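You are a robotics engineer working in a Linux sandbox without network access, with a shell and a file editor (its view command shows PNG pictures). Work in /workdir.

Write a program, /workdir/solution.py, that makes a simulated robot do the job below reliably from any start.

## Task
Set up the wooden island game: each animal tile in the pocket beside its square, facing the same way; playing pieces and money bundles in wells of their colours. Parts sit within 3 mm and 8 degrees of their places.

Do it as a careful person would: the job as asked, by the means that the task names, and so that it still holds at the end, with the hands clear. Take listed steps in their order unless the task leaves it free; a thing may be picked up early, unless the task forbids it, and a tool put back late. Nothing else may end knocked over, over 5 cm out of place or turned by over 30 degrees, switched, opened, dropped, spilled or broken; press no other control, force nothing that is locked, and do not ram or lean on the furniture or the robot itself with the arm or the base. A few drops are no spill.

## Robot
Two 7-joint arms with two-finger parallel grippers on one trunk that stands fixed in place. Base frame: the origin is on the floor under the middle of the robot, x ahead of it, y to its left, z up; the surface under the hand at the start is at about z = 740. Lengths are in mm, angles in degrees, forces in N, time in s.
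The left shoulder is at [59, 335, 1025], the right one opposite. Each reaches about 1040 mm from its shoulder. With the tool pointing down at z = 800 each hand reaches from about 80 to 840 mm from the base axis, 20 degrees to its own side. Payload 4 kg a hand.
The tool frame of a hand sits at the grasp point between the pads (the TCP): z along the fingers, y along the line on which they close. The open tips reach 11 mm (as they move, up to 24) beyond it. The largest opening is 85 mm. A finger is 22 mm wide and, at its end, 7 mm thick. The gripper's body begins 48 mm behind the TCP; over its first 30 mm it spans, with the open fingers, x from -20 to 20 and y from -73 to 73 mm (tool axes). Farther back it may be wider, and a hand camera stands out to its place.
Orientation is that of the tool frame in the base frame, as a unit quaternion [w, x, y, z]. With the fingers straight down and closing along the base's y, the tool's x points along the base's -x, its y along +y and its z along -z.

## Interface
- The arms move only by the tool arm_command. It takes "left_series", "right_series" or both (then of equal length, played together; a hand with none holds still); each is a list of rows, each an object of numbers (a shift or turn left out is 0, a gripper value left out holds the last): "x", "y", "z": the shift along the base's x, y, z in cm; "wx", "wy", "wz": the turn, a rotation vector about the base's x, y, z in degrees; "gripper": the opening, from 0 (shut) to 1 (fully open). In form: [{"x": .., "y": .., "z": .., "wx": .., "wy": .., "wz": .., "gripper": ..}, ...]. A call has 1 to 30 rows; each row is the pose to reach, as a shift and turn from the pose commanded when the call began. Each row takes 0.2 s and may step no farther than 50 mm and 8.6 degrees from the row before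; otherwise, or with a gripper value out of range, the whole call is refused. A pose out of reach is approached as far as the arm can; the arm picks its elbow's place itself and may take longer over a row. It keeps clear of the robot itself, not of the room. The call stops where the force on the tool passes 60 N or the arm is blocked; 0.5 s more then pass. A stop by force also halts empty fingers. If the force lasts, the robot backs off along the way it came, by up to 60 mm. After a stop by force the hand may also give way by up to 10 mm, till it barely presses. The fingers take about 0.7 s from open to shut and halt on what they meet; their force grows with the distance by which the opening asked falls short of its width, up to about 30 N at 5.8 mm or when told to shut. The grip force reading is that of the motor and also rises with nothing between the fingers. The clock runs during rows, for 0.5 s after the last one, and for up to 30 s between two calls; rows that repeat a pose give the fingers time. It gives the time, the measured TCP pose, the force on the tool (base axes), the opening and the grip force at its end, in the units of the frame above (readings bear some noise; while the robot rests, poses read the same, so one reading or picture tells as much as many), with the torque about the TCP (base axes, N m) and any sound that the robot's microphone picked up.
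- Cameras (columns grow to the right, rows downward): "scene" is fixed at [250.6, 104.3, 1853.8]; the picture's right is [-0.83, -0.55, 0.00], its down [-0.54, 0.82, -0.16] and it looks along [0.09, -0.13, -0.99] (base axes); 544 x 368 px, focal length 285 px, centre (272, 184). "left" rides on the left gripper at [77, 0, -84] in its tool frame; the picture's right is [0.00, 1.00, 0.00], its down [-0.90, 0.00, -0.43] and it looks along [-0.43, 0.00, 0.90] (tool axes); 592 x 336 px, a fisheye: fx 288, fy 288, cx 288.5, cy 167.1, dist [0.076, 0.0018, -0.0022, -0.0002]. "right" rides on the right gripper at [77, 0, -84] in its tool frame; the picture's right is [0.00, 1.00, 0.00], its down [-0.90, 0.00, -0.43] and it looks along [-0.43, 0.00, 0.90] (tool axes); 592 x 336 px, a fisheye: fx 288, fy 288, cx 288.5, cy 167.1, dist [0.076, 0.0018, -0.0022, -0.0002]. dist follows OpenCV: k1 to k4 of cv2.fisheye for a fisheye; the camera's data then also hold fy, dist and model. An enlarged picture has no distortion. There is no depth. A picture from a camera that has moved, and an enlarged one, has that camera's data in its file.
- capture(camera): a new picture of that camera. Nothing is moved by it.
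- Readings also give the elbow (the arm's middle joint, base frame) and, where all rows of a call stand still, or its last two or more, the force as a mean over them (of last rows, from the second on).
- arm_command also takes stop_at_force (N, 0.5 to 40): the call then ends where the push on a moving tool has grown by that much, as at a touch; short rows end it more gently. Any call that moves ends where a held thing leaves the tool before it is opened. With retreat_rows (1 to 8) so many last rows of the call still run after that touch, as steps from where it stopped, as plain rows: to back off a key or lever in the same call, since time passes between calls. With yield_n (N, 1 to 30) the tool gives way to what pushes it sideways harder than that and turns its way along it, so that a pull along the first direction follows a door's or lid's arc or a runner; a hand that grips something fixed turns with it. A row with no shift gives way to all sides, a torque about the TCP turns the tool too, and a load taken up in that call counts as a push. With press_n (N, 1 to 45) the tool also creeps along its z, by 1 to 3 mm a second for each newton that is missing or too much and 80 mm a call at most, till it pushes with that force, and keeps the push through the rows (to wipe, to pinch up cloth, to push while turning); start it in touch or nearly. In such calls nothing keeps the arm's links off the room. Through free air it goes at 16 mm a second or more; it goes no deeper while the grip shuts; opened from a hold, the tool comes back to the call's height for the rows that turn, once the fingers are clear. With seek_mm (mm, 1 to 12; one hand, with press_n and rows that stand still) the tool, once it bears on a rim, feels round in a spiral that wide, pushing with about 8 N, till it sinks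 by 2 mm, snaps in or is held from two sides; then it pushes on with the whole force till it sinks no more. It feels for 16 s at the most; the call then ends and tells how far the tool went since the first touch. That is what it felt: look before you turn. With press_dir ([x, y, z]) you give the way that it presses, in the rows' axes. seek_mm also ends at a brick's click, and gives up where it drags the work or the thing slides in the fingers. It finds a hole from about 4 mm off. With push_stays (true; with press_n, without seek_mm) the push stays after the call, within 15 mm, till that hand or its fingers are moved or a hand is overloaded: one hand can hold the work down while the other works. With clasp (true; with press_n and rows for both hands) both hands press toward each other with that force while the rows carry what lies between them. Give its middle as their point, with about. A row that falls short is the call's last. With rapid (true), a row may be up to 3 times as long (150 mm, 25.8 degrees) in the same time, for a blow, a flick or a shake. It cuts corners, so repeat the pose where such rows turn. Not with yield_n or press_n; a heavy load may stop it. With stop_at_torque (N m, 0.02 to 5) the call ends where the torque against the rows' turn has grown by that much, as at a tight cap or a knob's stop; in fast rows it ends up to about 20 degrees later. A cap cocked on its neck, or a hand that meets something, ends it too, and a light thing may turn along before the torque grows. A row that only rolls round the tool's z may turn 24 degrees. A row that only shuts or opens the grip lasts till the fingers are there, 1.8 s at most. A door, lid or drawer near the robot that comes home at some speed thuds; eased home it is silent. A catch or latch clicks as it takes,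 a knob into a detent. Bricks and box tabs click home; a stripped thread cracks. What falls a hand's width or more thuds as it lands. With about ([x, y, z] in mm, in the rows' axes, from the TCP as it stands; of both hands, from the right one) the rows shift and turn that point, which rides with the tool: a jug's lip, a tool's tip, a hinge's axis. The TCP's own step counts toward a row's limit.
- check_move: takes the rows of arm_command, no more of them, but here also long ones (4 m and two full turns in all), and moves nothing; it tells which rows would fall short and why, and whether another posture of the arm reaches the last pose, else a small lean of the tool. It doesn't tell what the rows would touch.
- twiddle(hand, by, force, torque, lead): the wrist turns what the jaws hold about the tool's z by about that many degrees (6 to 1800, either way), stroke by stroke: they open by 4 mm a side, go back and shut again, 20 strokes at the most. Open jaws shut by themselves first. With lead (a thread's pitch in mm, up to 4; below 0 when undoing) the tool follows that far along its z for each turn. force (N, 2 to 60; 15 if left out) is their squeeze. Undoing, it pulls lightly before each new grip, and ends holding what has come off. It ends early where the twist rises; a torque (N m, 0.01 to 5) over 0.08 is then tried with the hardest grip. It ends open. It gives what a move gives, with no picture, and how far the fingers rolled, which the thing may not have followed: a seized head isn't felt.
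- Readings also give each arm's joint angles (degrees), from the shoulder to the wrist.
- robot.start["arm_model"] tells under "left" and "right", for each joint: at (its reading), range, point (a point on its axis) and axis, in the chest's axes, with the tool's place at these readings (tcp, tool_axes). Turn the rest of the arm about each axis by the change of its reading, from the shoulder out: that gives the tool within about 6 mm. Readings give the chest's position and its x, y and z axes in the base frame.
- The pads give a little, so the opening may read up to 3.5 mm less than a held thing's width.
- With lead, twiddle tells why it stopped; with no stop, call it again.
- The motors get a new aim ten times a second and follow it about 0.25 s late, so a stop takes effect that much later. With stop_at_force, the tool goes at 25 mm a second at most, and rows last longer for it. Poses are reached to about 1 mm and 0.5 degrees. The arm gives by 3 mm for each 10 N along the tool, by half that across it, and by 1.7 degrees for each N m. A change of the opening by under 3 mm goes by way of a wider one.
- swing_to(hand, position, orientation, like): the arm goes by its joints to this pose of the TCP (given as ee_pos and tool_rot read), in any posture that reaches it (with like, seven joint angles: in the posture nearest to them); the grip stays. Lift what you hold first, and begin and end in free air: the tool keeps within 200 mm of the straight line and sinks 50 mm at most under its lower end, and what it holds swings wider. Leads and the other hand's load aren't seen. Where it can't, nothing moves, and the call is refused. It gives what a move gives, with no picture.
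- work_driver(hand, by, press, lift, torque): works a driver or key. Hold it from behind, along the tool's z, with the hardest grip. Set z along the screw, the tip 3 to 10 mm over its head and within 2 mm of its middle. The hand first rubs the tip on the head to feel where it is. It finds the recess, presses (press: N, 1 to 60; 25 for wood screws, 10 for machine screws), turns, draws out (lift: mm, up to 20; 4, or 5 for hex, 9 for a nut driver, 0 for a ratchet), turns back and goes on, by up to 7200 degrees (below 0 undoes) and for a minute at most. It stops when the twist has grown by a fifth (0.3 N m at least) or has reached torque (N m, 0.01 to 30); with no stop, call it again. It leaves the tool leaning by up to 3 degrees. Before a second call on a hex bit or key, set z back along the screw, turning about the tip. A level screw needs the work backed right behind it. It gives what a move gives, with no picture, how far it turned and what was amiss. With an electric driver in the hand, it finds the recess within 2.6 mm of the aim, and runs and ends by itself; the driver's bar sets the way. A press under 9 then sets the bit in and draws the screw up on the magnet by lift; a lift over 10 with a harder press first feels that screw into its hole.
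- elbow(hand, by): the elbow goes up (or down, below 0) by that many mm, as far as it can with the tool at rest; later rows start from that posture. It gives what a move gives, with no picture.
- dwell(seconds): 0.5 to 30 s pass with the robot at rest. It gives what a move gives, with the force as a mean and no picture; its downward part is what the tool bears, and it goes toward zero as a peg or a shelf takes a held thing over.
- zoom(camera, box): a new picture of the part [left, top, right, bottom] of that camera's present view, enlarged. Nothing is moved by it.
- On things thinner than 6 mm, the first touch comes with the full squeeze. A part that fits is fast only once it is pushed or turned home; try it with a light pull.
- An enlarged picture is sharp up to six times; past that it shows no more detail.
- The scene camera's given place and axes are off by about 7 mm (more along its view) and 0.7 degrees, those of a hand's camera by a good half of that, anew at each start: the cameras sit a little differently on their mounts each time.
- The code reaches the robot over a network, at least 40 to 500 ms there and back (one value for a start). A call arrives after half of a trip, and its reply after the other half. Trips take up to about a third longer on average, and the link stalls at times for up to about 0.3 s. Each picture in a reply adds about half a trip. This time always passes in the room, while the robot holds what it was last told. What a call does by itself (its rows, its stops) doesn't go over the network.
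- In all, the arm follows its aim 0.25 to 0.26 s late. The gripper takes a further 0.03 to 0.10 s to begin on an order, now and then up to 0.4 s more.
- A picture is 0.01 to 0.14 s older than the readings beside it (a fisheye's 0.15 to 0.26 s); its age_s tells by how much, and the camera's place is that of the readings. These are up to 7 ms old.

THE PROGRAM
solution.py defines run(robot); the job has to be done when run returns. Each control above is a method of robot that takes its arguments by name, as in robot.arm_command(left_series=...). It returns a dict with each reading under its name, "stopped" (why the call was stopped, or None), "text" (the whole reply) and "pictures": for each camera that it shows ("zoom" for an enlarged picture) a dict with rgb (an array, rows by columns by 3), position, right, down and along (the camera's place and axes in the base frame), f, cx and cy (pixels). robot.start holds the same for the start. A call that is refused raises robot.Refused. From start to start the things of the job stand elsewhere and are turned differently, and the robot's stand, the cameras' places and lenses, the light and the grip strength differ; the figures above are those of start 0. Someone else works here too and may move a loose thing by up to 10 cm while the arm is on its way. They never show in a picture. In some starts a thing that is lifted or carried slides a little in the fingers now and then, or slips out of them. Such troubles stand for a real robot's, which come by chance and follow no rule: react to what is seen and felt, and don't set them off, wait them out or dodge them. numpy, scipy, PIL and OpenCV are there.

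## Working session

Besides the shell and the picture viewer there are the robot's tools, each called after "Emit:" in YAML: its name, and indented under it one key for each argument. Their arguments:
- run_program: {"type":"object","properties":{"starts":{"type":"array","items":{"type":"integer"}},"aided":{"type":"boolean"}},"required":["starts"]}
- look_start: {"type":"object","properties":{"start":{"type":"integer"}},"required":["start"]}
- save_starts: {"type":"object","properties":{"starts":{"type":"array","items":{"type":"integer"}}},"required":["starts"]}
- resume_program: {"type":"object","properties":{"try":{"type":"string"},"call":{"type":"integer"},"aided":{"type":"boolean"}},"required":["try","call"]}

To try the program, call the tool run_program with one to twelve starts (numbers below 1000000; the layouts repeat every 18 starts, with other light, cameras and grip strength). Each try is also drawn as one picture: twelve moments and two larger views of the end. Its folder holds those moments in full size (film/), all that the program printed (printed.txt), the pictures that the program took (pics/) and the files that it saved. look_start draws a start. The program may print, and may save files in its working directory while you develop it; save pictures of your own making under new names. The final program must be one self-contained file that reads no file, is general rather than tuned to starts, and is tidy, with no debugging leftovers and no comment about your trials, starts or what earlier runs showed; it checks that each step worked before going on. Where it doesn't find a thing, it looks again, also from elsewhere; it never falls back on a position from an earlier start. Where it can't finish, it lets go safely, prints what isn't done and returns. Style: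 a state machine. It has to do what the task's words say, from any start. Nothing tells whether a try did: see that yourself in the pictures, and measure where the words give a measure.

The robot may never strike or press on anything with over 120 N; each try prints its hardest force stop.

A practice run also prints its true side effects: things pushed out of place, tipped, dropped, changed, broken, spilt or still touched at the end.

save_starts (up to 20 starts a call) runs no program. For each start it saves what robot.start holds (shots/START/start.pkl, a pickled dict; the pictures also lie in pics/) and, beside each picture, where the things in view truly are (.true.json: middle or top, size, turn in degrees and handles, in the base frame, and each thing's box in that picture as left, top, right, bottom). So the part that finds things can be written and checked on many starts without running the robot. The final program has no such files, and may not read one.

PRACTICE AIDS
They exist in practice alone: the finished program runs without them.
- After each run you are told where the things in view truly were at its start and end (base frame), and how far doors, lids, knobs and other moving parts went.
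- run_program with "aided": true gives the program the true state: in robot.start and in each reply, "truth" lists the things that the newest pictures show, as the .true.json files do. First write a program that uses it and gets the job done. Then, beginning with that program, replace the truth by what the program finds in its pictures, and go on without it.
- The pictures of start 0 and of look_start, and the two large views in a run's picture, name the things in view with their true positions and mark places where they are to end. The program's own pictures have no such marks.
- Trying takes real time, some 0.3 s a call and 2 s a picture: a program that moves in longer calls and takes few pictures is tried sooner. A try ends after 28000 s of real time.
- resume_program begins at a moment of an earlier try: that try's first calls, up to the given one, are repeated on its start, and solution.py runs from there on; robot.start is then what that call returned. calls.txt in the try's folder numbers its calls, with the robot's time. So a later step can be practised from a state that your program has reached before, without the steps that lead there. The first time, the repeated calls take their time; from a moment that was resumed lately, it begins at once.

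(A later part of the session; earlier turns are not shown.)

Emit:
run_program:
  starts: [1,2,4,5,8,9,11,12,14,15,16,17]
  aided: true

```text
start 1: the program ran to its end; ended at 914 s after 508 calls; force stops 0; side effects: none; picture: runs/012_start1/film.png
truly, at the start (base frame, mm): pink moth tile middle [530.0, 474.0, 753.0], turned -142.0 degrees; purple squid tile middle [525.0, -203.0, 755.0], turned -88.0 degrees; blue whale tile middle [365.0, 343.0, 755.0], turned -92.0 degrees; green turtle tile middle [445.0, -203.0, 755.0], turned -87.0 degrees; orange carp tile middle [447.0, 357.0, 755.0], turned 82.0 degrees; grey heron tile middle [365.0, -203.0, 755.0], turned -89.0 degrees; yellow fish tile middle [484.0, -391.0, 746.0], turned 169.0 degrees; teal starfish tile middle [365.0, 421.0, 755.0], turned -92.0 degrees; red beetle tile middle [445.0, -281.0, 755.0], turned -92.0 degrees; beige crab tile middle [525.0, 343.0, 755.0], turned -93.0 degrees; brown snail tile middle [445.0, 421.0, 755.0], turned -89.0 degrees; black hen tile middle [326.0, -340.0, 751.0], turned 53.0 degrees; red playing piece middle [776.0, 91.0, 760.0], turned -46.0 degrees; yellow playing piece middle [740.0, 290.0, 760.0], turned 32.0 degrees; green playing piece middle [419.0, -352.0, 760.0], turned -44.0 degrees; blue playing piece middle [769.0, 139.0, 760.0], turned -76.0 degrees
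truly, at the end (base frame, mm): pink moth tile middle [388.0, 248.0, 758.0], turned -90.0 degrees; purple squid tile middle [388.0, 186.0, 758.0], turned -90.0 degrees; blue whale tile middle [388.0, 124.0, 758.0], turned -90.0 degrees; green turtle tile middle [388.0, 62.0, 758.0], turned -90.0 degrees; orange carp tile middle [388.0, 0.0, 758.0], turned -90.0 degrees; grey heron tile middle [513.0, -115.0, 758.0], turned 0.0 degrees; yellow fish tile middle [638.0, -108.0, 758.0], turned 90.0 degrees; teal starfish tile middle [638.0, -46.0, 758.0], turned 89.0 degrees; red beetle tile middle [638.0, 16.0, 758.0], turned 90.0 degrees; beige crab tile middle [638.0, 78.0, 758.0], turned 90.0 degrees; brown snail tile middle [638.0, 140.0, 758.0], turned 90.0 degrees; black hen tile middle [513.0, 255.0, 758.0], turned 180.0 degrees; red playing piece middle [428.0, -71.0, 772.0], turned -45.0 degrees; yellow playing piece middle [428.0, -115.0, 772.0], turned 32.0 degrees; green playing piece middle [384.0, -71.0, 772.0], turned -44.0 degrees; blue playing piece middle [384.0, -115.0, 772.0], turned -76.0 degrees
8.7    SEATED green turtle tile err [0.1 0.2 -0.0]
 878.7    boardfit (513.1 70.3 755.5 yaw 0.1 tilt 0.0) 1.00 0.99 290
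 878.7    SEATED blue whale tile err [0.1 0.2 -0.0]
 881.6    rows 8 True  off [0.4 0.1 -0.6] gap 85.1 F [0.1 0.0 0.0]
 882.6    view 85 right f 422 j [36.5 54.4 -15.4 59.8 13.6 67.4 -50.9]
 882.6    boardfit (513.2 70.3 755.3 yaw 0.1 tilt 0.0) 0.98 0.95 441
 882.6    boardfit (513.2 70.3 755.2 yaw 0.1 tilt 0.0) 0.97 0.95 385
 882.6    SEATED purple money bundle 
 883.9    rows 2 True  off [-0.5 -0.0 -0.0] gap 85.1 F [0.5 0.5 -0.6]
 886.9    swing True right [626.9 131.0 899.5] off [0.2 0.2 -0.0]
 888.0    rows 3 True  off [0.4 -0.4 0.5] gap 85.1 F [-0.6 0.2 -0.6]
 889.1    view 86 right f 426 j [32.7 61.8 -18.9 45.6 18.8 62.7 -7.1]
 889.1    boardfit (513.4 70.0 755.5 yaw 0.1 tilt 0.0) 0.94 0.89 177
 889.1    boardfit (513.3 70.0 755.4 yaw 0.1 tilt 0.0) 0.93 0.87 142
 889.1    SEATED brown snail tile err [0.2 0.2 -0.0]
 891.7    rows 2 True  off [0.4 -0.0 -0.3] gap 85.1 F [0.3 -0.3 -0.4]
 896.5    swing True right [350.0 -520.0 1019.5] off [-0.6 0.0 0.2]
 900.1    swing True left [515.9 151.0 899.5] off [-0.2 -0.7 -0.3]
 901.3    rows 3 True  off [0.6 0.1 0.6] gap 85.1 F [0.5 0.1 0.1]
 902.3    view 87 left f 426 j [9.5 38.8 -18.5 93.7 14.9 49.9 -33.7]
 902.3    boardfit (513.0 70.0 755.6 yaw 0.1 tilt 0.0) 0.95 0.94 375
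 902.3    boardfit (513.0 70.0 755.6 yaw 0.1 tilt 0.0) 0.95 0.93 326
 902.3    SEATED blue money bundle 
 905.0    rows 8 True  off [0.0 0.1 -0.3] gap 85.1 F [-0.5 0.1 0.0]
 906.1    view 88 left f 422 j [9.0 26.6 -18.9 118.9 13.9 36.5 -37.2]
 906.1    boardfit (512.8 70.3 755.2 yaw 0.1 tilt 0.0) 1.00 0.99 260
 906.1    boardfit (512.8 70.3 755.2 yaw 0.1 tilt 0.0) 1.00 0.99 237
 906.1    SEATED purple squid tile err [-0.3 0.2 -0.0]
 906.1    boardfit (512.8 70.3 755.2 yaw 0.1 tilt 0.0) 1.00 0.99 249
 906.1    SEATED pink moth tile err [-0.4 0.2 -0.0]
 908.9    rows 9 True  off [-1.0 0.8 -0.3] gap 85.1 F [0.2 -0.3 -0.1]
 910.0    view 89 left f 422 j [-2.7 35.9 -17.6 100.1 14.1 46.2 -21.5]
 910.0    boardfit (513.2 70.1 755.1 yaw 0.1 tilt 0.0) 1.00 0.99 201
 910.0    boardfit (513.2 70.1 755.1 yaw 0.1 tilt 0.0) 1.00 0.99 189
 910.0    SEATED black hen tile err [-0.1 0.1 -0.0]
 910.0 FINISH purple money bundle try 1 #506 real 2086
 911.2    rows 2 True  off [-0.3 0.8 0.1] gap 85.1 F [-0.4 0.0 0.6]
 914.4    swing True left [350.0 520.0 1019.5] off [-0.5 -0.2 -0.2]
 914.4 END done 20 tries {'green turtle tile': 2} real 2091

start 2: the program ran to its end; ended at 978 s after 528 calls; force stops 0; side effects: none; picture: runs/012_start2/film.png
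truly, at the start (base frame, mm): pink moth tile middle [475.0, 271.0, 755.0], turned -94.0 degrees; purple squid tile middle [475.0, -353.0, 755.0], turned -88.0 degrees; blue whale tile middle [287.0, 205.0, 755.0], turned 101.0 degrees; green turtle tile middle [395.0, -353.0, 755.0], turned -87.0 degrees; orange carp tile middle [395.0, 193.0, 755.0], turned -90.0 degrees; grey heron tile middle [315.0, -353.0, 755.0], turned -89.0 degrees; yellow fish tile middle [475.0, -431.0, 755.0], turned -86.0 degrees; teal starfish tile middle [279.0, 321.0, 753.0], turned 142.0 degrees; red beetle tile middle [415.0, -504.0, 746.0], turned -177.0 degrees; beige crab tile middle [475.0, 193.0, 755.0], turned -93.0 degrees; brown snail tile middle [395.0, 271.0, 755.0], turned -89.0 degrees; black hen tile middle [271.0, -446.0, 754.0], turned 152.0 degrees; red playing piece middle [666.0, -237.0, 760.0], turned -7.0 degrees; yellow playing piece middle [668.0, -9.0, 760.0], turned 174.0 degrees; green playing piece middle [706.0, -257.0, 760.0], turned 9.0 degrees; blue playing piece middle [714.0, -31.0, 760.0], turned 138.0 degrees
truly, at the end (base frame, mm): pink moth tile middle [338.0, 98.0, 758.0], turned -90.0 degrees; purple squid tile middle [338.0, 36.0, 758.0], turned -90.0 degrees; blue whale tile middle [338.0, -26.0, 758.0], turned -90.0 degrees; green turtle tile middle [338.0, -88.0, 758.0], turned -90.0 degrees; orange carp tile middle [339.0, -150.0, 758.0], turned -90.0 degrees; grey heron tile middle [463.0, -265.0, 758.0], turned 0.0 degrees; yellow fish tile middle [588.0, -257.0, 758.0], turned 90.0 degrees; teal starfish tile middle [588.0, -196.0, 758.0], turned 90.0 degrees; red beetle tile middle [588.0, -134.0, 758.0], turned 90.0 degrees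; beige crab tile middle [589.0, -71.0, 758.0], turned 90.0 degrees; brown snail tile middle [588.0, -10.0, 758.0], turned 90.0 degrees; black hen tile middle [463.0, 105.0, 758.0], turned 180.0 degrees; red playing piece middle [378.0, -220.0, 772.0], turned -8.0 degrees; yellow playing piece middle [377.0, -265.0, 772.0], turned 172.0 degrees; green playing piece middle [335.0, -222.0, 772.0], turned 13.0 degrees; blue playing piece middle [335.0, -266.0, 772.0], turned 137.0 degrees
9 268
 950.0    boardfit (463.5 -79.9 755.5 yaw 0.1 tilt 0.0) 1.00 0.99 249
 950.0    SEATED green turtle tile err [0.5 -0.1 0.1]
 950.0    boardfit (463.5 -79.8 755.5 yaw 0.1 tilt 0.0) 1.00 0.99 253
 950.0    SEATED blue whale tile err [0.4 -0.1 0.1]
 952.9    rows 8 True  off [1.2 -1.0 1.6] gap 85.2 F [-0.2 0.3 0.0]
 954.0    view 87 right f 428 j [26.2 38.1 -12.4 93.3 10.1 49.5 -42.8]
 954.0    boardfit (463.4 -79.8 755.7 yaw 0.1 tilt 0.0) 0.97 0.94 418
 954.0    boardfit (463.4 -79.8 755.7 yaw 0.1 tilt 0.0) 0.97 0.94 365
 954.0    SEATED purple money bundle 
 955.3    rows 2 True  off [-1.7 0.0 -2.9] gap 85.2 F [0.4 0.7 -0.4]
 957.6    swing True right [590.9 -9.5 899.6] off [0.6 0.2 0.2]
 958.8    rows 3 True  off [-2.5 -1.4 -0.1] gap 85.2 F [0.7 0.0 0.2]
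 959.9    view 88 right f 421 j [22.5 53.9 -19.4 62.1 17.0 66.6 -41.1]
 959.9    boardfit (463.6 -80.3 755.5 yaw 0.2 tilt 0.0) 0.97 0.93 313
 959.9    boardfit (463.6 -80.3 755.5 yaw 0.1 tilt 0.0) 0.98 0.95 265
 959.9    NOT SEATED blue money bundle 
 959.9    boardfit (463.6 -80.3 755.4 yaw 0.2 tilt 0.0) 0.98 0.94 272
 959.9    SEATED brown snail tile err [0.4 0.0 0.1]
 962.7    rows 8 True  off [-1.0 -0.9 -0.3] gap 85.2 F [0.7 -0.3 -0.3]
 963.8    view 89 right f 422 j [27.0 42.7 -20.5 86.4 17.1 53.9 -52.6]
 963.8    boardfit (463.4 -79.8 755.7 yaw 0.1 tilt 0.0) 0.95 0.94 375
 963.8    boardfit (463.4 -79.8 755.7 yaw 0.1 tilt 0.0) 0.95 0.93 317
 963.8    SEATED blue money bundle 
 963.8    boardfit (463.4 -79.8 755.7 yaw 0.1 tilt 0.0) 0.95 0.94 349
 963.8    SEATED purple squid tile err [0.1 -0.1 0.1]
 966.9    rows 9 True  off [0.8 1.0 -3.5] gap 85.2 F [-1.1 0.7 -0.5]
 967.9    view 90 right f 416 j [45.2 41.9 -18.9 88.8 16.0 52.1 -69.5]
 967.9    boardfit (463.4 -80.0 755.4 yaw 0.1 tilt 0.0) 1.00 0.99 170
 967.9    boardfit (463.4 -80.0 755.4 yaw 0.1 tilt 0.0) 1.00 0.99 151
 967.9    SEATED pink moth tile err [0.0 -0.2 0.1]
 970.7    rows 8 True  off [3.1 -0.1 0.2] gap 85.2 F [0.4 0.6 0.5]
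 971.7    view 91 right f 427 j [37.4 51.2 -19.3 67.9 16.7 63.5 -57.4]
 971.7    boardfit (463.8 -79.9 755.4 yaw 0.1 tilt 0.0) 1.00 0.99 198
 971.7    boardfit (463.8 -79.9 755.4 yaw 0.1 tilt 0.0) 1.00 0.99 181
 971.7    SEATED black hen tile err [0.4 0.1 0.1]
 971.7 FINISH purple money bundle try 1 #526 real 2175
 973.1    rows 2 True  off [-0.5 0.3 -2.9] gap 85.2 F [-0.3 -0.3 0.0]
 978.1    swing True right [350.0 -520.0 1019.6] off [-0.5 -0.1 0.2]
 978.1 END done 20 tries {'teal starfish tile': 2} real 2181

start 4: the program ran to its end; ended at 1142 s after 561 calls; force stops 0; side effects: none; picture: runs/012_start4/film.png
truly, at the start (base frame, mm): pink moth tile middle [475.0, 354.0, 755.0], turned 87.0 degrees; purple squid tile middle [510.0, -314.0, 755.0], turned 141.0 degrees; blue whale tile middle [315.0, 243.0, 755.0], turned -92.0 degrees; green turtle tile middle [395.0, -303.0, 755.0], turned -87.0 degrees; orange carp tile middle [415.0, 246.0, 755.0], turned 28.0 degrees; grey heron tile middle [259.0, -260.0, 751.0], turned -176.0 degrees; yellow fish tile middle [474.0, -394.0, 755.0], turned -49.0 degrees; teal starfish tile middle [303.0, 337.0, 755.0], turned 180.0 degrees; red beetle tile middle [379.0, -439.0, 751.0], turned 82.0 degrees; beige crab tile middle [535.0, 253.0, 755.0], turned -84.0 degrees; brown snail tile middle [395.0, 321.0, 755.0], turned -89.0 degrees; black hen tile middle [314.0, -426.0, 754.0], turned 178.0 degrees; red playing piece middle [653.0, -35.0, 760.0], turned -16.0 degrees; yellow playing piece middle [443.0, 454.0, 760.0], turned 102.0 degrees; green playing piece middle [678.0, -227.0, 760.0], turned -172.0 degrees; blue playing piece middle [651.0, 185.0, 760.0], turned 109.0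 degrees
truly, at the end (base frame, mm): pink moth tile middle [339.0, 148.0, 758.0], turned -90.0 degrees; purple squid tile middle [338.0, 86.0, 758.0], turned -90.0 degrees; blue whale tile middle [338.0, 24.0, 758.0], turned -90.0 degrees; green turtle tile middle [338.0, -38.0, 758.0], turned -90.0 degrees; orange carp tile middle [339.0, -100.0, 758.0], turned -90.0 degrees; grey heron tile middle [463.0, -215.0, 758.0], turned 0.0 degrees; yellow fish tile middle [588.0, -208.0, 758.0], turned 90.0 degrees; teal starfish tile middle [588.0, -146.0, 758.0], turned 90.0 degrees; red beetle tile middle [588.0, -84.0, 758.0], turned 90.0 degrees; beige crab tile middle [588.0, -22.0, 758.0], turned 90.0 degrees; brown snail tile middle [588.0, 40.0, 758.0], turned 90.0 degrees; black hen tile middle [463.0, 156.0, 758.0], turned -180.0 degrees; red playing piece middle [377.0, -170.0, 772.0], turned 15.0 degrees; yellow playing piece middle [379.0, -215.0, 772.0], turned 105.0 degrees; green playing piece middle [335.0, -171.0, 772.0], turned -171.0 degrees; blue playing piece middle [334.0, -215.0, 772.0], turned 79.0 degrees
iew 92 left f 420 j [39.0 51.1 -17.5 67.8 15.4 63.4 -57.4]
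1106.5    boardfit (462.8 -29.9 755.7 yaw -0.0 tilt 0.0) 0.98 0.96 416
1106.5    boardfit (462.8 -29.9 755.7 yaw -0.0 tilt 0.0) 0.98 0.96 362
1106.5    NOT SEATED green money bundle 
1106.5    boardfit (462.8 -29.9 755.7 yaw -0.0 tilt 0.0) 0.97 0.96 410
1106.5    SEATED red playing piece err [0.8 -0.9 0.3]
1108.3    rows 2 True  off [-2.8 1.6 0.6] gap 85.3 F [0.8 -0.4 -0.1]
1113.6    swing True left [462.8 -98.5 899.8] off [0.1 0.2 -0.3]
1114.9    rows 3 True  off [0.4 -0.2 -1.2] gap 85.3 F [-0.3 -0.5 0.0]
1116.1    view 93 left f 421 j [35.8 52.9 -21.9 71.8 20.4 58.9 29.5]
1116.1    boardfit (462.9 -29.9 755.9 yaw -0.0 tilt 0.0) 0.97 0.96 284
1116.1    boardfit (462.9 -29.9 755.9 yaw -0.0 tilt 0.0) 0.96 0.96 250
1116.1    SEATED green money bundle 
1117.8    rows 2 True  off [-0.5 -1.0 -0.2] gap 85.3 F [-0.9 0.1 -0.3]
1122.9    swing True left [350.0 520.0 1019.8] off [-0.0 -0.1 -0.1]
1127.0    swing True right [336.5 -170.8 899.8] off [-0.1 0.1 0.4]
1128.0    rows 2 True  off [-0.8 0.7 0.8] gap 85.2 F [0.5 0.3 -0.5]
1129.2    view 94 right f 423 j [14.7 20.5 -19.4 125.2 11.8 35.8 -42.6]
1129.2    boardfit (463.2 -29.9 755.6 yaw -0.0 tilt 0.0) 1.00 0.99 236
1129.2    boardfit (463.2 -29.9 755.6 yaw -0.0 tilt 0.0) 1.00 0.99 234
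1129.2    SEATED green playing piece err [-0.8 0.1 0.3]
1129.2    boardfit (463.2 -29.9 755.6 yaw -0.0 tilt 0.0) 1.00 0.99 234
1129.2    SEATED yellow playing piece err [-0.8 0.1 0.3]
1129.2    boardfit (463.2 -29.9 755.6 yaw -0.0 tilt 0.0) 1.00 0.99 234
1129.2    SEATED blue playing piece err [0.2 0.1 0.3]
1131.0    rows 1 True  off [-0.7 0.5 -0.0] gap 85.2 F [-0.6 0.0 0.5]
1133.9    swing True right [590.9 -207.9 899.8] off [-0.1 0.2 -0.5]
1135.2    rows 3 True  off [-1.7 0.0 -0.4] gap 85.2 F [0.9 0.2 0.2]
1136.3    view 95 right f 422 j [4.2 44.4 -15.5 81.7 13.1 55.8 -22.9]
1136.3    boardfit (463.3 -29.7 756.2 yaw -0.0 tilt 0.0) 1.00 0.99 169
1136.3    boardfit (463.3 -29.7 756.2 yaw -0.0 tilt 0.0) 1.00 0.99 175
1136.3    SEATED grey heron tile err [0.2 0.3 0.3]
1136.3    boardfit (463.1 -29.7 756.0 yaw 0.0 tilt 0.0) 1.00 0.99 138
1136.3    SEATED yellow fish tile err [0.1 0.4 0.3]
1136.3 FINISH blue money bundle try 1 #559 real 2281
1138.0    rows 2 True  off [-0.2 0.4 0.6] gap 85.2 F [-0.4 0.0 -0.1]
1141.6    swing True right [350.0 -520.0 1019.8] off [-0.7 -0.4 -0.0]
1141.6 END done 20 tries {'blue whale tile': 2, 'black hen tile': 2, 'yellow fish tile': 2} real 2286

start 5: the program ran to its end; ended at 981 s after 525 calls; force stops 0; side effects: none; picture: runs/012_start5/film.png
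truly, at the start (base frame, mm): pink moth tile middle [425.0, 321.0, 755.0], turned -94.0 degrees; purple squid tile middle [404.0, -361.0, 755.0], turned -83.0 degrees; blue whale tile middle [250.0, 228.0, 755.0], turned -94.0 degrees; green turtle tile middle [330.0, -357.0, 755.0], turned 88.0 degrees; orange carp tile middle [345.0, 243.0, 755.0], turned -90.0 degrees; grey heron tile middle [265.0, -303.0, 755.0], turned -89.0 degrees; yellow fish tile middle [495.0, -381.0, 755.0], turned -1.0 degrees; teal starfish tile middle [278.0, 317.0, 755.0], turned 85.0 degrees; red beetle tile middle [394.0, -479.0, 746.0], turned 108.0 degrees; beige crab tile middle [425.0, 243.0, 755.0], turned -93.0 degrees; brown snail tile middle [424.0, 424.0, 746.0], turned -41.0 degrees; black hen tile middle [237.0, -431.0, 753.0], turned 27.0 degrees; red playing piece middle [607.0, -199.0, 760.0], turned 93.0 degrees; yellow playing piece middle [610.0, 137.0, 760.0], turned -5.0 degrees; green playing piece middle [699.0, -153.0, 760.0], turned -45.0 degrees; blue playing piece middle [601.0, 86.0, 760.0], turned -112.0 degrees
truly, at the end (base frame, mm): pink moth tile middle [287.0, 148.0, 758.0], turned -90.0 degrees; purple squid tile middle [288.0, 86.0, 758.0], turned -90.0 degrees; blue whale tile middle [289.0, 25.0, 758.0], turned -90.0 degrees; green turtle tile middle [288.0, -38.0, 758.0], turned -90.0 degrees; orange carp tile middle [288.0, -100.0, 758.0], turned -90.0 degrees; grey heron tile middle [413.0, -215.0, 758.0], turned 0.0 degrees; yellow fish tile middle [538.0, -208.0, 758.0], turned 90.0 degrees; teal starfish tile middle [538.0, -146.0, 758.0], turned 90.0 degrees; red beetle tile middle [538.0, -84.0, 758.0], turned 90.0 degrees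; beige crab tile middle [538.0, -22.0, 758.0], turned 90.0 degrees; brown snail tile middle [538.0, 40.0, 758.0], turned 90.0 degrees; black hen tile middle [413.0, 155.0, 758.0], turned -180.0 degrees; red playing piece middle [328.0, -171.0, 772.0], turned 93.0 degrees; yellow playing piece middle [329.0, -214.0, 772.0], turned -6.0 degrees; green playing piece middle [283.0, -171.0, 772.0], turned -45.0 degrees; blue playing piece middle [284.0, -215.0, 772.0], turned -170.0 degrees
4 F [-0.2 -0.2 -0.4]
 949.0    view 86 left f 425 j [40.6 47.9 -20.1 75.0 17.2 60.2 -62.9]
 949.0    boardfit (413.8 -29.8 755.5 yaw -0.2 tilt 0.0) 0.96 0.95 393
 949.0    boardfit (413.8 -29.8 755.5 yaw -0.2 tilt 0.0) 0.95 0.94 366
 949.0    SEATED red playing piece err [0.3 0.5 0.3]
 949.0    boardfit (413.8 -29.8 755.5 yaw -0.2 tilt 0.0) 0.96 0.94 334
 949.0    NOT SEATED green money bundle 
 950.5    rows 2 True  off [-0.6 -3.3 -0.3] gap 85.4 F [-0.3 -0.3 -0.3]
 955.7    swing True left [350.0 520.0 1019.8] off [-0.1 -0.1 0.1]
 959.5    swing True right [413.5 -123.2 899.8] off [-0.0 0.3 -0.2]
 960.7    rows 3 True  off [2.4 -2.2 0.9] gap 85.0 F [0.0 -0.6 -0.5]
 961.8    view 87 right f 421 j [14.5 35.3 -21.5 111.1 20.2 37.3 41.6]
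 961.8    boardfit (413.2 -29.5 755.6 yaw -0.2 tilt 0.0) 0.97 0.95 310
 961.8    boardfit (413.2 -29.5 755.6 yaw -0.2 tilt 0.0) 0.98 0.97 297
 961.8    SEATED grey heron tile err [-0.5 0.5 0.3]
 961.8    boardfit (413.2 -29.5 755.6 yaw -0.2 tilt 0.0) 0.97 0.96 283
 961.8    SEATED green money bundle 
 963.2    rows 2 True  off [3.0 -1.4 2.2] gap 85.0 F [0.3 -0.8 -0.3]
 968.4    swing True right [286.3 -170.0 899.8] off [-0.1 -0.4 0.1]
 969.4    rows 2 True  off [2.5 -0.6 -0.0] gap 85.0 F [-0.1 0.0 0.0]
 970.4    view 88 right f 424 j [15.5 17.2 -23.1 131.7 12.3 33.0 -47.9]
 970.4    boardfit (413.5 -30.1 755.3 yaw -0.2 tilt 0.0) 0.99 0.98 241
 970.4    boardfit (413.5 -30.1 755.3 yaw -0.2 tilt 0.0) 0.99 0.98 241
 970.4    SEATED blue playing piece err [-0.1 0.3 0.3]
 970.4    boardfit (413.5 -30.1 755.3 yaw -0.2 tilt 0.0) 0.99 0.98 241
 970.4    SEATED yellow playing piece err [-1.1 -0.8 0.3]
 970.4    boardfit (413.5 -30.1 755.3 yaw -0.2 tilt 0.0) 0.99 0.98 242
 970.4    SEATED green playing piece err [1.1 0.3 0.3]
 971.9    rows 1 True  off [2.5 1.6 1.0] gap 85.0 F [-0.6 -0.7 -0.6]
 974.4    swing True right [540.6 -208.5 899.8] off [-0.1 -0.6 -0.2]
 975.5    rows 3 True  off [2.0 -0.7 2.7] gap 85.0 F [-0.1 -1.0 0.8]
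 976.6    view 89 right f 433 j [2.8 39.6 -17.8 91.8 14.5 50.9 -25.9]
 976.6    boardfit (413.8 -29.7 755.7 yaw -0.2 tilt 0.0) 0.99 0.98 181
 976.6    boardfit (413.7 -29.7 755.6 yaw -0.2 tilt 0.0) 1.00 0.99 145
 976.6    SEATED yellow fish tile err [0.2 -0.1 0.3]
 976.6 FINISH blue money bundle try 1 #523 real 2159
 977.9    rows 2 True  off [1.4 -0.6 1.6] gap 85.0 F [-0.5 0.3 -0.2]
 981.3    swing True right [350.0 -520.0 1019.8] off [-0.7 -0.1 -0.4]
 981.3 END done 20 tries {'brown snail tile': 2} real 2164

start 8: the program ran to its end; ended at 1015 s after 537 calls; force stops 0; side effects: none; picture: runs/012_start8/film.png
truly, at the start (base frame, mm): pink moth tile middle [409.0, 570.0, 746.0], turned -81.0 degrees; purple squid tile middle [478.0, -168.0, 755.0], turned -147.0 degrees; blue whale tile middle [247.0, 389.0, 755.0], turned 2.0 degrees; green turtle tile middle [345.0, -153.0, 755.0], turned -87.0 degrees; orange carp tile middle [345.0, 393.0, 755.0], turned -90.0 degrees; grey heron tile middle [265.0, -153.0, 755.0], turned -89.0 degrees; yellow fish tile middle [439.0, -360.0, 746.0], turned 115.0 degrees; teal starfish tile middle [229.0, 463.0, 755.0], turned 3.0 degrees; red beetle tile middle [293.0, -361.0, 746.0], turned 0.0 degrees; beige crab tile middle [425.0, 393.0, 755.0], turned -93.0 degrees; brown snail tile middle [296.0, 569.0, 746.0], turned -94.0 degrees; black hen tile middle [233.0, -232.0, 755.0], turned -56.0 degrees; red playing piece middle [582.0, -132.0, 769.0], turned 180.0 degrees; yellow playing piece middle [631.0, 388.0, 748.0], turned -89.0 degrees; green playing piece middle [454.0, -262.0, 769.0], turned -81.0 degrees; blue playing piece middle [684.0, 469.0, 760.0], turned 60.0 degrees
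truly, at the end (base frame, mm): pink moth tile middle [288.0, 298.0, 758.0], turned -90.0 degrees; purple squid tile middle [288.0, 236.0, 758.0], turned -90.0 degrees; blue whale tile middle [288.0, 174.0, 758.0], turned -90.0 degrees; green turtle tile middle [288.0, 112.0, 758.0], turned -90.0 degrees; orange carp tile middle [288.0, 50.0, 758.0], turned -90.0 degrees; grey heron tile middle [413.0, -65.0, 758.0], turned 0.0 degrees; yellow fish tile middle [538.0, -58.0, 758.0], turned 90.0 degrees; teal starfish tile middle [537.0, 4.0, 758.0], turned 90.0 degrees; red beetle tile middle [538.0, 66.0, 758.0], turned 90.0 degrees; beige crab tile middle [538.0, 128.0, 758.0], turned 90.0 degrees; brown snail tile middle [538.0, 190.0, 758.0], turned 90.0 degrees; black hen tile middle [413.0, 305.0, 758.0], turned -180.0 degrees; red playing piece middle [328.0, -21.0, 772.0], turned -161.0 degrees; yellow playing piece middle [329.0, -66.0, 772.0], turned -75.0 degrees; green playing piece middle [284.0, -21.0, 772.0], turned -80.0 degrees; blue playing piece middle [284.0, -64.0, 772.0], turned 60.0 degrees
  view 89 left f 422 j [29.7 22.3 -17.2 126.4 12.0 32.9 -55.7]
 991.5    boardfit (413.0 120.6 755.7 yaw 0.2 tilt 0.0) 1.00 0.99 265
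 991.5    boardfit (413.0 120.7 755.7 yaw 0.1 tilt 0.0) 1.00 0.99 261
 991.5    SEATED green turtle tile err [0.0 0.3 0.5]
 991.5    boardfit (413.0 120.7 755.7 yaw 0.2 tilt 0.0) 1.00 0.99 265
 991.5    SEATED blue whale tile err [-0.1 0.3 0.5]
 994.1    rows 8 True  off [-0.3 -0.3 -1.2] gap 85.0 F [0.1 -0.1 0.7]
 995.2    view 90 left f 422 j [15.6 29.6 -15.8 111.7 12.1 40.2 -38.7]
 995.2    boardfit (413.1 120.0 756.1 yaw 0.1 tilt 0.0) 0.97 0.96 412
 995.2    boardfit (413.1 119.9 756.1 yaw 0.1 tilt 0.0) 0.96 0.95 367
 995.2    SEATED purple money bundle 
 997.9    rows 8 True  off [-0.4 -1.1 -0.3] gap 85.0 F [-0.8 -0.5 -0.2]
 999.0    view 91 left f 422 j [7.1 39.5 -14.6 91.6 12.1 50.5 -26.3]
 999.0    boardfit (413.1 119.3 755.9 yaw 0.2 tilt 0.0) 0.95 0.94 234
 999.0    boardfit (413.2 119.3 755.9 yaw 0.2 tilt 0.0) 0.95 0.93 227
 999.0    SEATED brown snail tile err [-0.1 -0.3 0.5]
 999.0    boardfit (413.2 119.3 755.9 yaw 0.2 tilt 0.0) 0.95 0.93 215
 999.0    NOT SEATED blue money bundle 
1001.8    rows 8 True  off [-0.6 -0.4 -0.5] gap 85.0 F [0.3 0.3 0.3]
1002.9    view 92 left f 422 j [7.6 27.7 -16.7 115.6 12.5 38.4 -32.3]
1002.9    boardfit (413.3 119.9 756.2 yaw 0.2 tilt 0.0) 0.95 0.94 379
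1002.9    boardfit (413.3 119.9 756.1 yaw 0.2 tilt 0.0) 0.95 0.94 358
1002.9    SEATED purple squid tile err [-0.0 -0.5 0.5]
1002.9    boardfit (413.3 119.9 756.2 yaw 0.2 tilt 0.0) 0.95 0.93 322
1002.9    SEATED blue money bundle 
1005.9    rows 9 True  off [-0.7 0.2 -0.1] gap 85.0 F [-0.3 0.3 0.6]
1007.0    view 93 left f 422 j [-7.4 14.2 -17.9 140.6 10.0 26.2 -19.0]
1007.0    boardfit (413.9 120.5 755.9 yaw 0.2 tilt 0.0) 1.00 0.99 175
1007.0    boardfit (413.9 120.5 755.9 yaw 0.2 tilt 0.0) 1.00 0.99 156
1007.0    SEATED pink moth tile err [0.4 0.1 0.5]
1009.7    rows 8 True  off [0.7 -0.3 0.6] gap 85.0 F [-0.1 0.3 0.4]
1010.8    view 94 left f 426 j [-7.9 25.6 -15.4 119.5 11.3 36.3 -15.2]
1010.8    boardfit (413.8 119.8 756.0 yaw 0.2 tilt 0.0) 1.00 0.99 177
1010.8    boardfit (413.8 119.8 756.0 yaw 0.2 tilt 0.0) 1.00 0.99 185
1010.8    SEATED black hen tile err [0.3 -0.2 0.5]
1010.8 FINISH green money bundle try 1 #535 real 2270
1012.1    rows 2 True  off [-0.4 -0.8 0.9] gap 85.0 F [-0.5 -0.5 -0.2]
1015.0    swing True left [350.0 520.0 1020.0] off [-0.4 -0.3 -0.1]
1015.0 END done 20 tries {'yellow playing piece': 1.5} real 2274

start 9: the program ran to its end; ended at 994 s after 508 calls; force stops 0; side effects: none; picture: runs/012_start9/film.png
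truly, at the start (base frame, mm): pink moth tile middle [564.0, 284.0, 755.0], turned -97.0 degrees; purple squid tile middle [475.0, -303.0, 755.0], turned -88.0 degrees; blue whale tile middle [274.0, 236.0, 754.0], turned -11.0 degrees; green turtle tile middle [413.0, -302.0, 755.0], turned -1.0 degrees; orange carp tile middle [395.0, 243.0, 755.0], turned -90.0 degrees; grey heron tile middle [315.0, -303.0, 755.0], turned -89.0 degrees; yellow fish tile middle [475.0, -381.0, 755.0], turned -86.0 degrees; teal starfish tile middle [299.0, 342.0, 755.0], turned -142.0 degrees; red beetle tile middle [395.0, -381.0, 755.0], turned -92.0 degrees; beige crab tile middle [475.0, 243.0, 755.0], turned -93.0 degrees; brown snail tile middle [411.0, 326.0, 755.0], turned 25.0 degrees; black hen tile middle [284.0, -401.0, 755.0], turned -149.0 degrees; red playing piece middle [388.0, -481.0, 760.0], turned -14.0 degrees; yellow playing piece middle [655.0, 107.0, 760.0], turned -32.0 degrees; green playing piece middle [484.0, -493.0, 760.0], turned 126.0 degrees; blue playing piece middle [461.0, 446.0, 760.0], turned -80.0 degrees
truly, at the end (base frame, mm): pink moth tile middle [338.0, 148.0, 758.0], turned -90.0 degrees; purple squid tile middle [338.0, 86.0, 758.0], turned -90.0 degrees; blue whale tile middle [338.0, 24.0, 758.0], turned -90.0 degrees; green turtle tile middle [338.0, -38.0, 758.0], turned -90.0 degrees; orange carp tile middle [338.0, -100.0, 758.0], turned -90.0 degrees; grey heron tile middle [463.0, -215.0, 758.0], turned 0.0 degrees; yellow fish tile middle [588.0, -208.0, 758.0], turned 90.0 degrees; teal starfish tile middle [588.0, -146.0, 758.0], turned 90.0 degrees; red beetle tile middle [587.0, -84.0, 758.0], turned 90.0 degrees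; beige crab tile middle [588.0, -22.0, 758.0], turned 90.0 degrees; brown snail tile middle [589.0, 40.0, 758.0], turned 90.0 degrees; black hen tile middle [463.0, 155.0, 758.0], turned 180.0 degrees; red playing piece middle [378.0, -171.0, 772.0], turned -15.0 degrees; yellow playing piece middle [378.0, -215.0, 772.0], turned -62.0 degrees; green playing piece middle [334.0, -171.0, 772.0], turned 127.0 degrees; blue playing piece middle [334.0, -214.0, 772.0], turned -79.0 degrees
247
 954.6    SEATED blue whale tile err [0.3 -0.7 0.1]
 957.9    rows 8 True  off [-3.5 -0.1 -0.0] gap 85.1 F [0.6 0.2 -0.6]
 959.0    view 83 right f 420 j [26.9 42.0 -19.9 87.8 16.5 53.0 -52.4]
 959.0    boardfit (463.0 -30.2 755.5 yaw -0.1 tilt 0.0) 0.98 0.96 428
 959.0    boardfit (463.0 -30.2 755.5 yaw -0.1 tilt 0.0) 0.98 0.95 370
 959.0    SEATED purple money bundle 
 960.8    rows 2 True  off [-0.6 -0.1 -0.6] gap 85.1 F [0.5 -0.3 -0.9]
 963.3    swing True right [590.8 39.6 899.6] off [0.3 -0.1 -0.0]
 964.6    rows 3 True  off [-0.2 -0.2 -0.4] gap 85.1 F [-0.8 -0.2 0.2]
 965.8    view 84 right f 424 j [27.6 57.9 -18.4 53.2 16.3 70.9 -43.4]
 965.8    boardfit (463.2 -29.4 755.6 yaw -0.1 tilt 0.0) 0.97 0.92 331
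 965.8    boardfit (463.0 -29.4 755.5 yaw -0.1 tilt 0.0) 0.99 0.96 268
 965.8    SEATED brown snail tile err [-0.9 0.5 0.1]
 965.8    boardfit (463.2 -29.4 755.6 yaw -0.1 tilt 0.0) 0.97 0.91 273
 965.8    NOT SEATED blue money bundle 
 969.0    rows 8 True  off [-1.2 0.1 -0.6] gap 85.1 F [-0.1 -0.3 0.0]
 970.1    view 85 right f 420 j [32.4 46.3 -19.6 78.8 16.5 57.6 -55.6]
 970.1    boardfit (462.8 -30.4 755.5 yaw -0.1 tilt 0.0) 0.97 0.95 362
 970.1    boardfit (462.8 -30.4 755.5 yaw -0.1 tilt 0.0) 0.98 0.95 366
 970.1    SEATED purple squid tile err [-0.0 -0.2 0.1]
 970.1    boardfit (462.8 -30.4 755.5 yaw -0.1 tilt 0.0) 0.97 0.94 328
 970.1    SEATED blue money bundle 
 972.1    rows 2 True  off [-0.2 0.9 -0.2] gap 85.1 F [0.4 0.1 0.1]
 977.0    swing True right [350.0 -520.0 1019.6] off [-0.9 -0.1 0.2]
 981.2    swing True left [340.7 147.8 899.6] off [-0.1 -0.5 0.1]
 982.6    rows 3 True  off [-2.3 0.2 0.7] gap 85.2 F [0.5 0.3 -0.7]
 983.8    view 86 left f 423 j [19.8 23.6 -17.2 123.6 12.2 34.5 -45.9]
 983.8    boardfit (463.4 -29.9 755.3 yaw -0.1 tilt 0.0) 1.00 0.99 168
 983.8    boardfit (463.4 -29.9 755.3 yaw -0.1 tilt 0.0) 1.00 0.99 149
 983.8    SEATED pink moth tile err [0.7 0.3 0.1]
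 986.8    rows 8 True  off [1.1 0.6 1.3] gap 85.2 F [-0.4 0.1 -0.1]
 988.0    view 87 left f 428 j [12.4 33.8 -15.6 103.3 12.4 44.8 -34.6]
 988.0    boardfit (463.4 -30.1 755.5 yaw -0.1 tilt 0.0) 1.00 0.99 186
 988.0    boardfit (463.4 -30.1 755.5 yaw -0.1 tilt 0.0) 1.00 0.99 178
 988.0    SEATED black hen tile err [0.6 -0.1 0.1]
 988.0 FINISH purple money bundle try 1 #506 real 2129
 989.6    rows 2 True  off [-0.3 0.3 1.1] gap 85.2 F [-0.6 0.4 0.0]
 993.6    swing True left [350.0 520.0 1019.6] off [-0.4 0.6 0.5]
 993.6 END done 20 tries {} real 2134

start 11: the program ran to its end; ended at 1180 s after 574 calls; force stops 0; side effects: none; picture: runs/012_start11/film.png
truly, at the start (base frame, mm): pink moth tile middle [447.0, 441.0, 746.0], turned -33.0 degrees; purple squid tile middle [525.0, -303.0, 755.0], turned -88.0 degrees; blue whale tile middle [342.0, 245.0, 755.0], turned 166.0 degrees; green turtle tile middle [445.0, -303.0, 755.0], turned -87.0 degrees; orange carp tile middle [445.0, 243.0, 755.0], turned -90.0 degrees; grey heron tile middle [365.0, -303.0, 755.0], turned -89.0 degrees; yellow fish tile middle [548.0, -458.0, 746.0], turned 177.0 degrees; teal starfish tile middle [369.0, 343.0, 755.0], turned -20.0 degrees; red beetle tile middle [399.0, -522.0, 746.0], turned -28.0 degrees; beige crab tile middle [525.0, 243.0, 755.0], turned -93.0 degrees; brown snail tile middle [466.0, 308.0, 755.0], turned -168.0 degrees; black hen tile middle [365.0, -381.0, 755.0], turned -93.0 degrees; red playing piece middle [579.0, -371.0, 769.0], turned -21.0 degrees; yellow playing piece middle [760.0, 208.0, 760.0], turned 18.0 degrees; green playing piece middle [763.0, -310.0, 760.0], turned 161.0 degrees; blue playing piece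 middle [748.0, 287.0, 760.0], turned 69.0 degrees
truly, at the end (base frame, mm): pink moth tile middle [387.0, 148.0, 758.0], turned -90.0 degrees; purple squid tile middle [388.0, 86.0, 758.0], turned -90.0 degrees; blue whale tile middle [388.0, 24.0, 758.0], turned -90.0 degrees; green turtle tile middle [388.0, -38.0, 758.0], turned -90.0 degrees; orange carp tile middle [388.0, -100.0, 758.0], turned -90.0 degrees; grey heron tile middle [513.0, -215.0, 758.0], turned 0.0 degrees; yellow fish tile middle [638.0, -207.0, 758.0], turned 90.0 degrees; teal starfish tile middle [639.0, -146.0, 758.0], turned 90.0 degrees; red beetle tile middle [638.0, -84.0, 758.0], turned 90.0 degrees; beige crab tile middle [638.0, -22.0, 758.0], turned 90.0 degrees; brown snail tile middle [638.0, 40.0, 758.0], turned 90.0 degrees; black hen tile middle [513.0, 155.0, 758.0], turned 180.0 degrees; red playing piece middle [428.0, -171.0, 772.0], turned -18.0 degrees; yellow playing piece middle [428.0, -216.0, 772.0], turned 17.0 degrees; green playing piece middle [385.0, -171.0, 772.0], turned 163.0 degrees; blue playing piece middle [384.0, -215.0, 772.0], turned 70.0 degrees
tile err [0.2 0.3 0.3]
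1143.9    rows 9 True  off [0.1 1.9 1.1] gap 85.0 F [-0.4 0.5 -0.6]
1145.1    view 98 right f 424 j [24.3 47.4 -21.4 76.6 18.2 59.4 -48.7]
1145.1    boardfit (513.1 -29.9 755.7 yaw -0.2 tilt 0.0) 0.97 0.95 431
1145.1    boardfit (513.1 -29.9 755.7 yaw -0.2 tilt 0.0) 0.97 0.95 384
1145.1    SEATED purple money bundle 
1145.1    boardfit (513.1 -29.9 755.7 yaw -0.2 tilt 0.0) 0.97 0.95 402
1145.1    SEATED blue money bundle 
1148.2    rows 8 True  off [-0.6 -0.4 -1.3] gap 85.0 F [-0.2 -0.5 -1.1]
1149.5    view 99 right f 420 j [33.7 39.1 -20.8 94.7 17.1 49.4 -61.4]
1149.5    boardfit (512.9 -30.9 755.7 yaw -0.2 tilt 0.0) 1.00 0.99 261
1149.5    boardfit (512.9 -30.9 755.7 yaw -0.2 tilt 0.0) 1.00 0.99 253
1149.5    SEATED blue whale tile err [0.1 -0.4 0.3]
1149.5    boardfit (512.9 -30.9 755.6 yaw -0.2 tilt 0.0) 1.00 0.99 271
1149.5    SEATED purple squid tile err [0.3 -0.4 0.3]
1151.3    rows 2 True  off [0.7 -0.2 -1.0] gap 85.0 F [0.3 0.2 0.4]
1153.8    swing True right [623.5 38.6 899.8] off [-0.0 -0.1 0.1]
1155.2    rows 3 True  off [1.4 -0.9 -0.2] gap 85.0 F [0.1 -0.4 0.8]
1156.5    view 100 right f 425 j [28.0 54.8 -18.6 61.7 26.7 57.7 -50.8]
1156.5    boardfit (512.9 -29.0 755.9 yaw -0.2 tilt 0.0) 0.95 0.90 193
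1156.5    boardfit (512.8 -29.1 755.7 yaw -0.2 tilt 0.0) 0.95 0.89 148
1156.5    SEATED brown snail tile err [0.1 0.5 0.3]
1158.2    rows 2 True  off [1.0 0.7 -1.0] gap 85.0 F [-0.4 -0.2 -1.5]
1162.9    swing True right [350.0 -520.0 1019.8] off [0.2 -0.1 0.2]
1167.2    swing True left [391.1 149.3 899.8] off [-0.2 -0.9 -0.4]
1168.5    rows 3 True  off [-0.5 1.0 -0.1] gap 84.7 F [0.1 1.0 -0.5]
1169.7    view 101 left f 423 j [18.4 27.2 -13.4 116.3 9.9 37.6 -38.4]
1169.7    boardfit (513.1 -30.5 755.5 yaw -0.3 tilt 0.0) 1.00 0.99 150
1169.7    boardfit (513.2 -30.5 755.5 yaw -0.2 tilt 0.0) 1.00 0.99 153
1169.7    SEATED pink moth tile err [1.8 -0.1 0.3]
1172.8    rows 8 True  off [1.1 1.0 -2.1] gap 84.7 F [-0.2 1.1 -0.4]
1174.0    view 102 left f 419 j [13.0 38.2 -12.2 94.2 10.0 48.6 -29.3]
1174.0    boardfit (513.0 -30.1 755.6 yaw -0.2 tilt 0.0) 1.00 0.99 206
1174.0    boardfit (513.0 -30.1 755.6 yaw -0.2 tilt 0.0) 1.00 0.99 177
1174.0    SEATED black hen tile err [0.7 -0.1 0.3]
1174.0 FINISH green money bundle try 1 #572 real 2481
1175.7    rows 2 True  off [-0.5 1.7 0.9] gap 85.1 F [-0.4 -0.1 -0.3]
1179.9    swing True left [350.0 520.0 1019.8] off [0.1 -0.1 -0.1]
1179.9 END done 20 tries {'beige crab tile': 2} real 2487

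start 12: the program ran to its end; ended at 1038 s after 531 calls; force stops 0; side effects: none; picture: runs/012_start12/film.png
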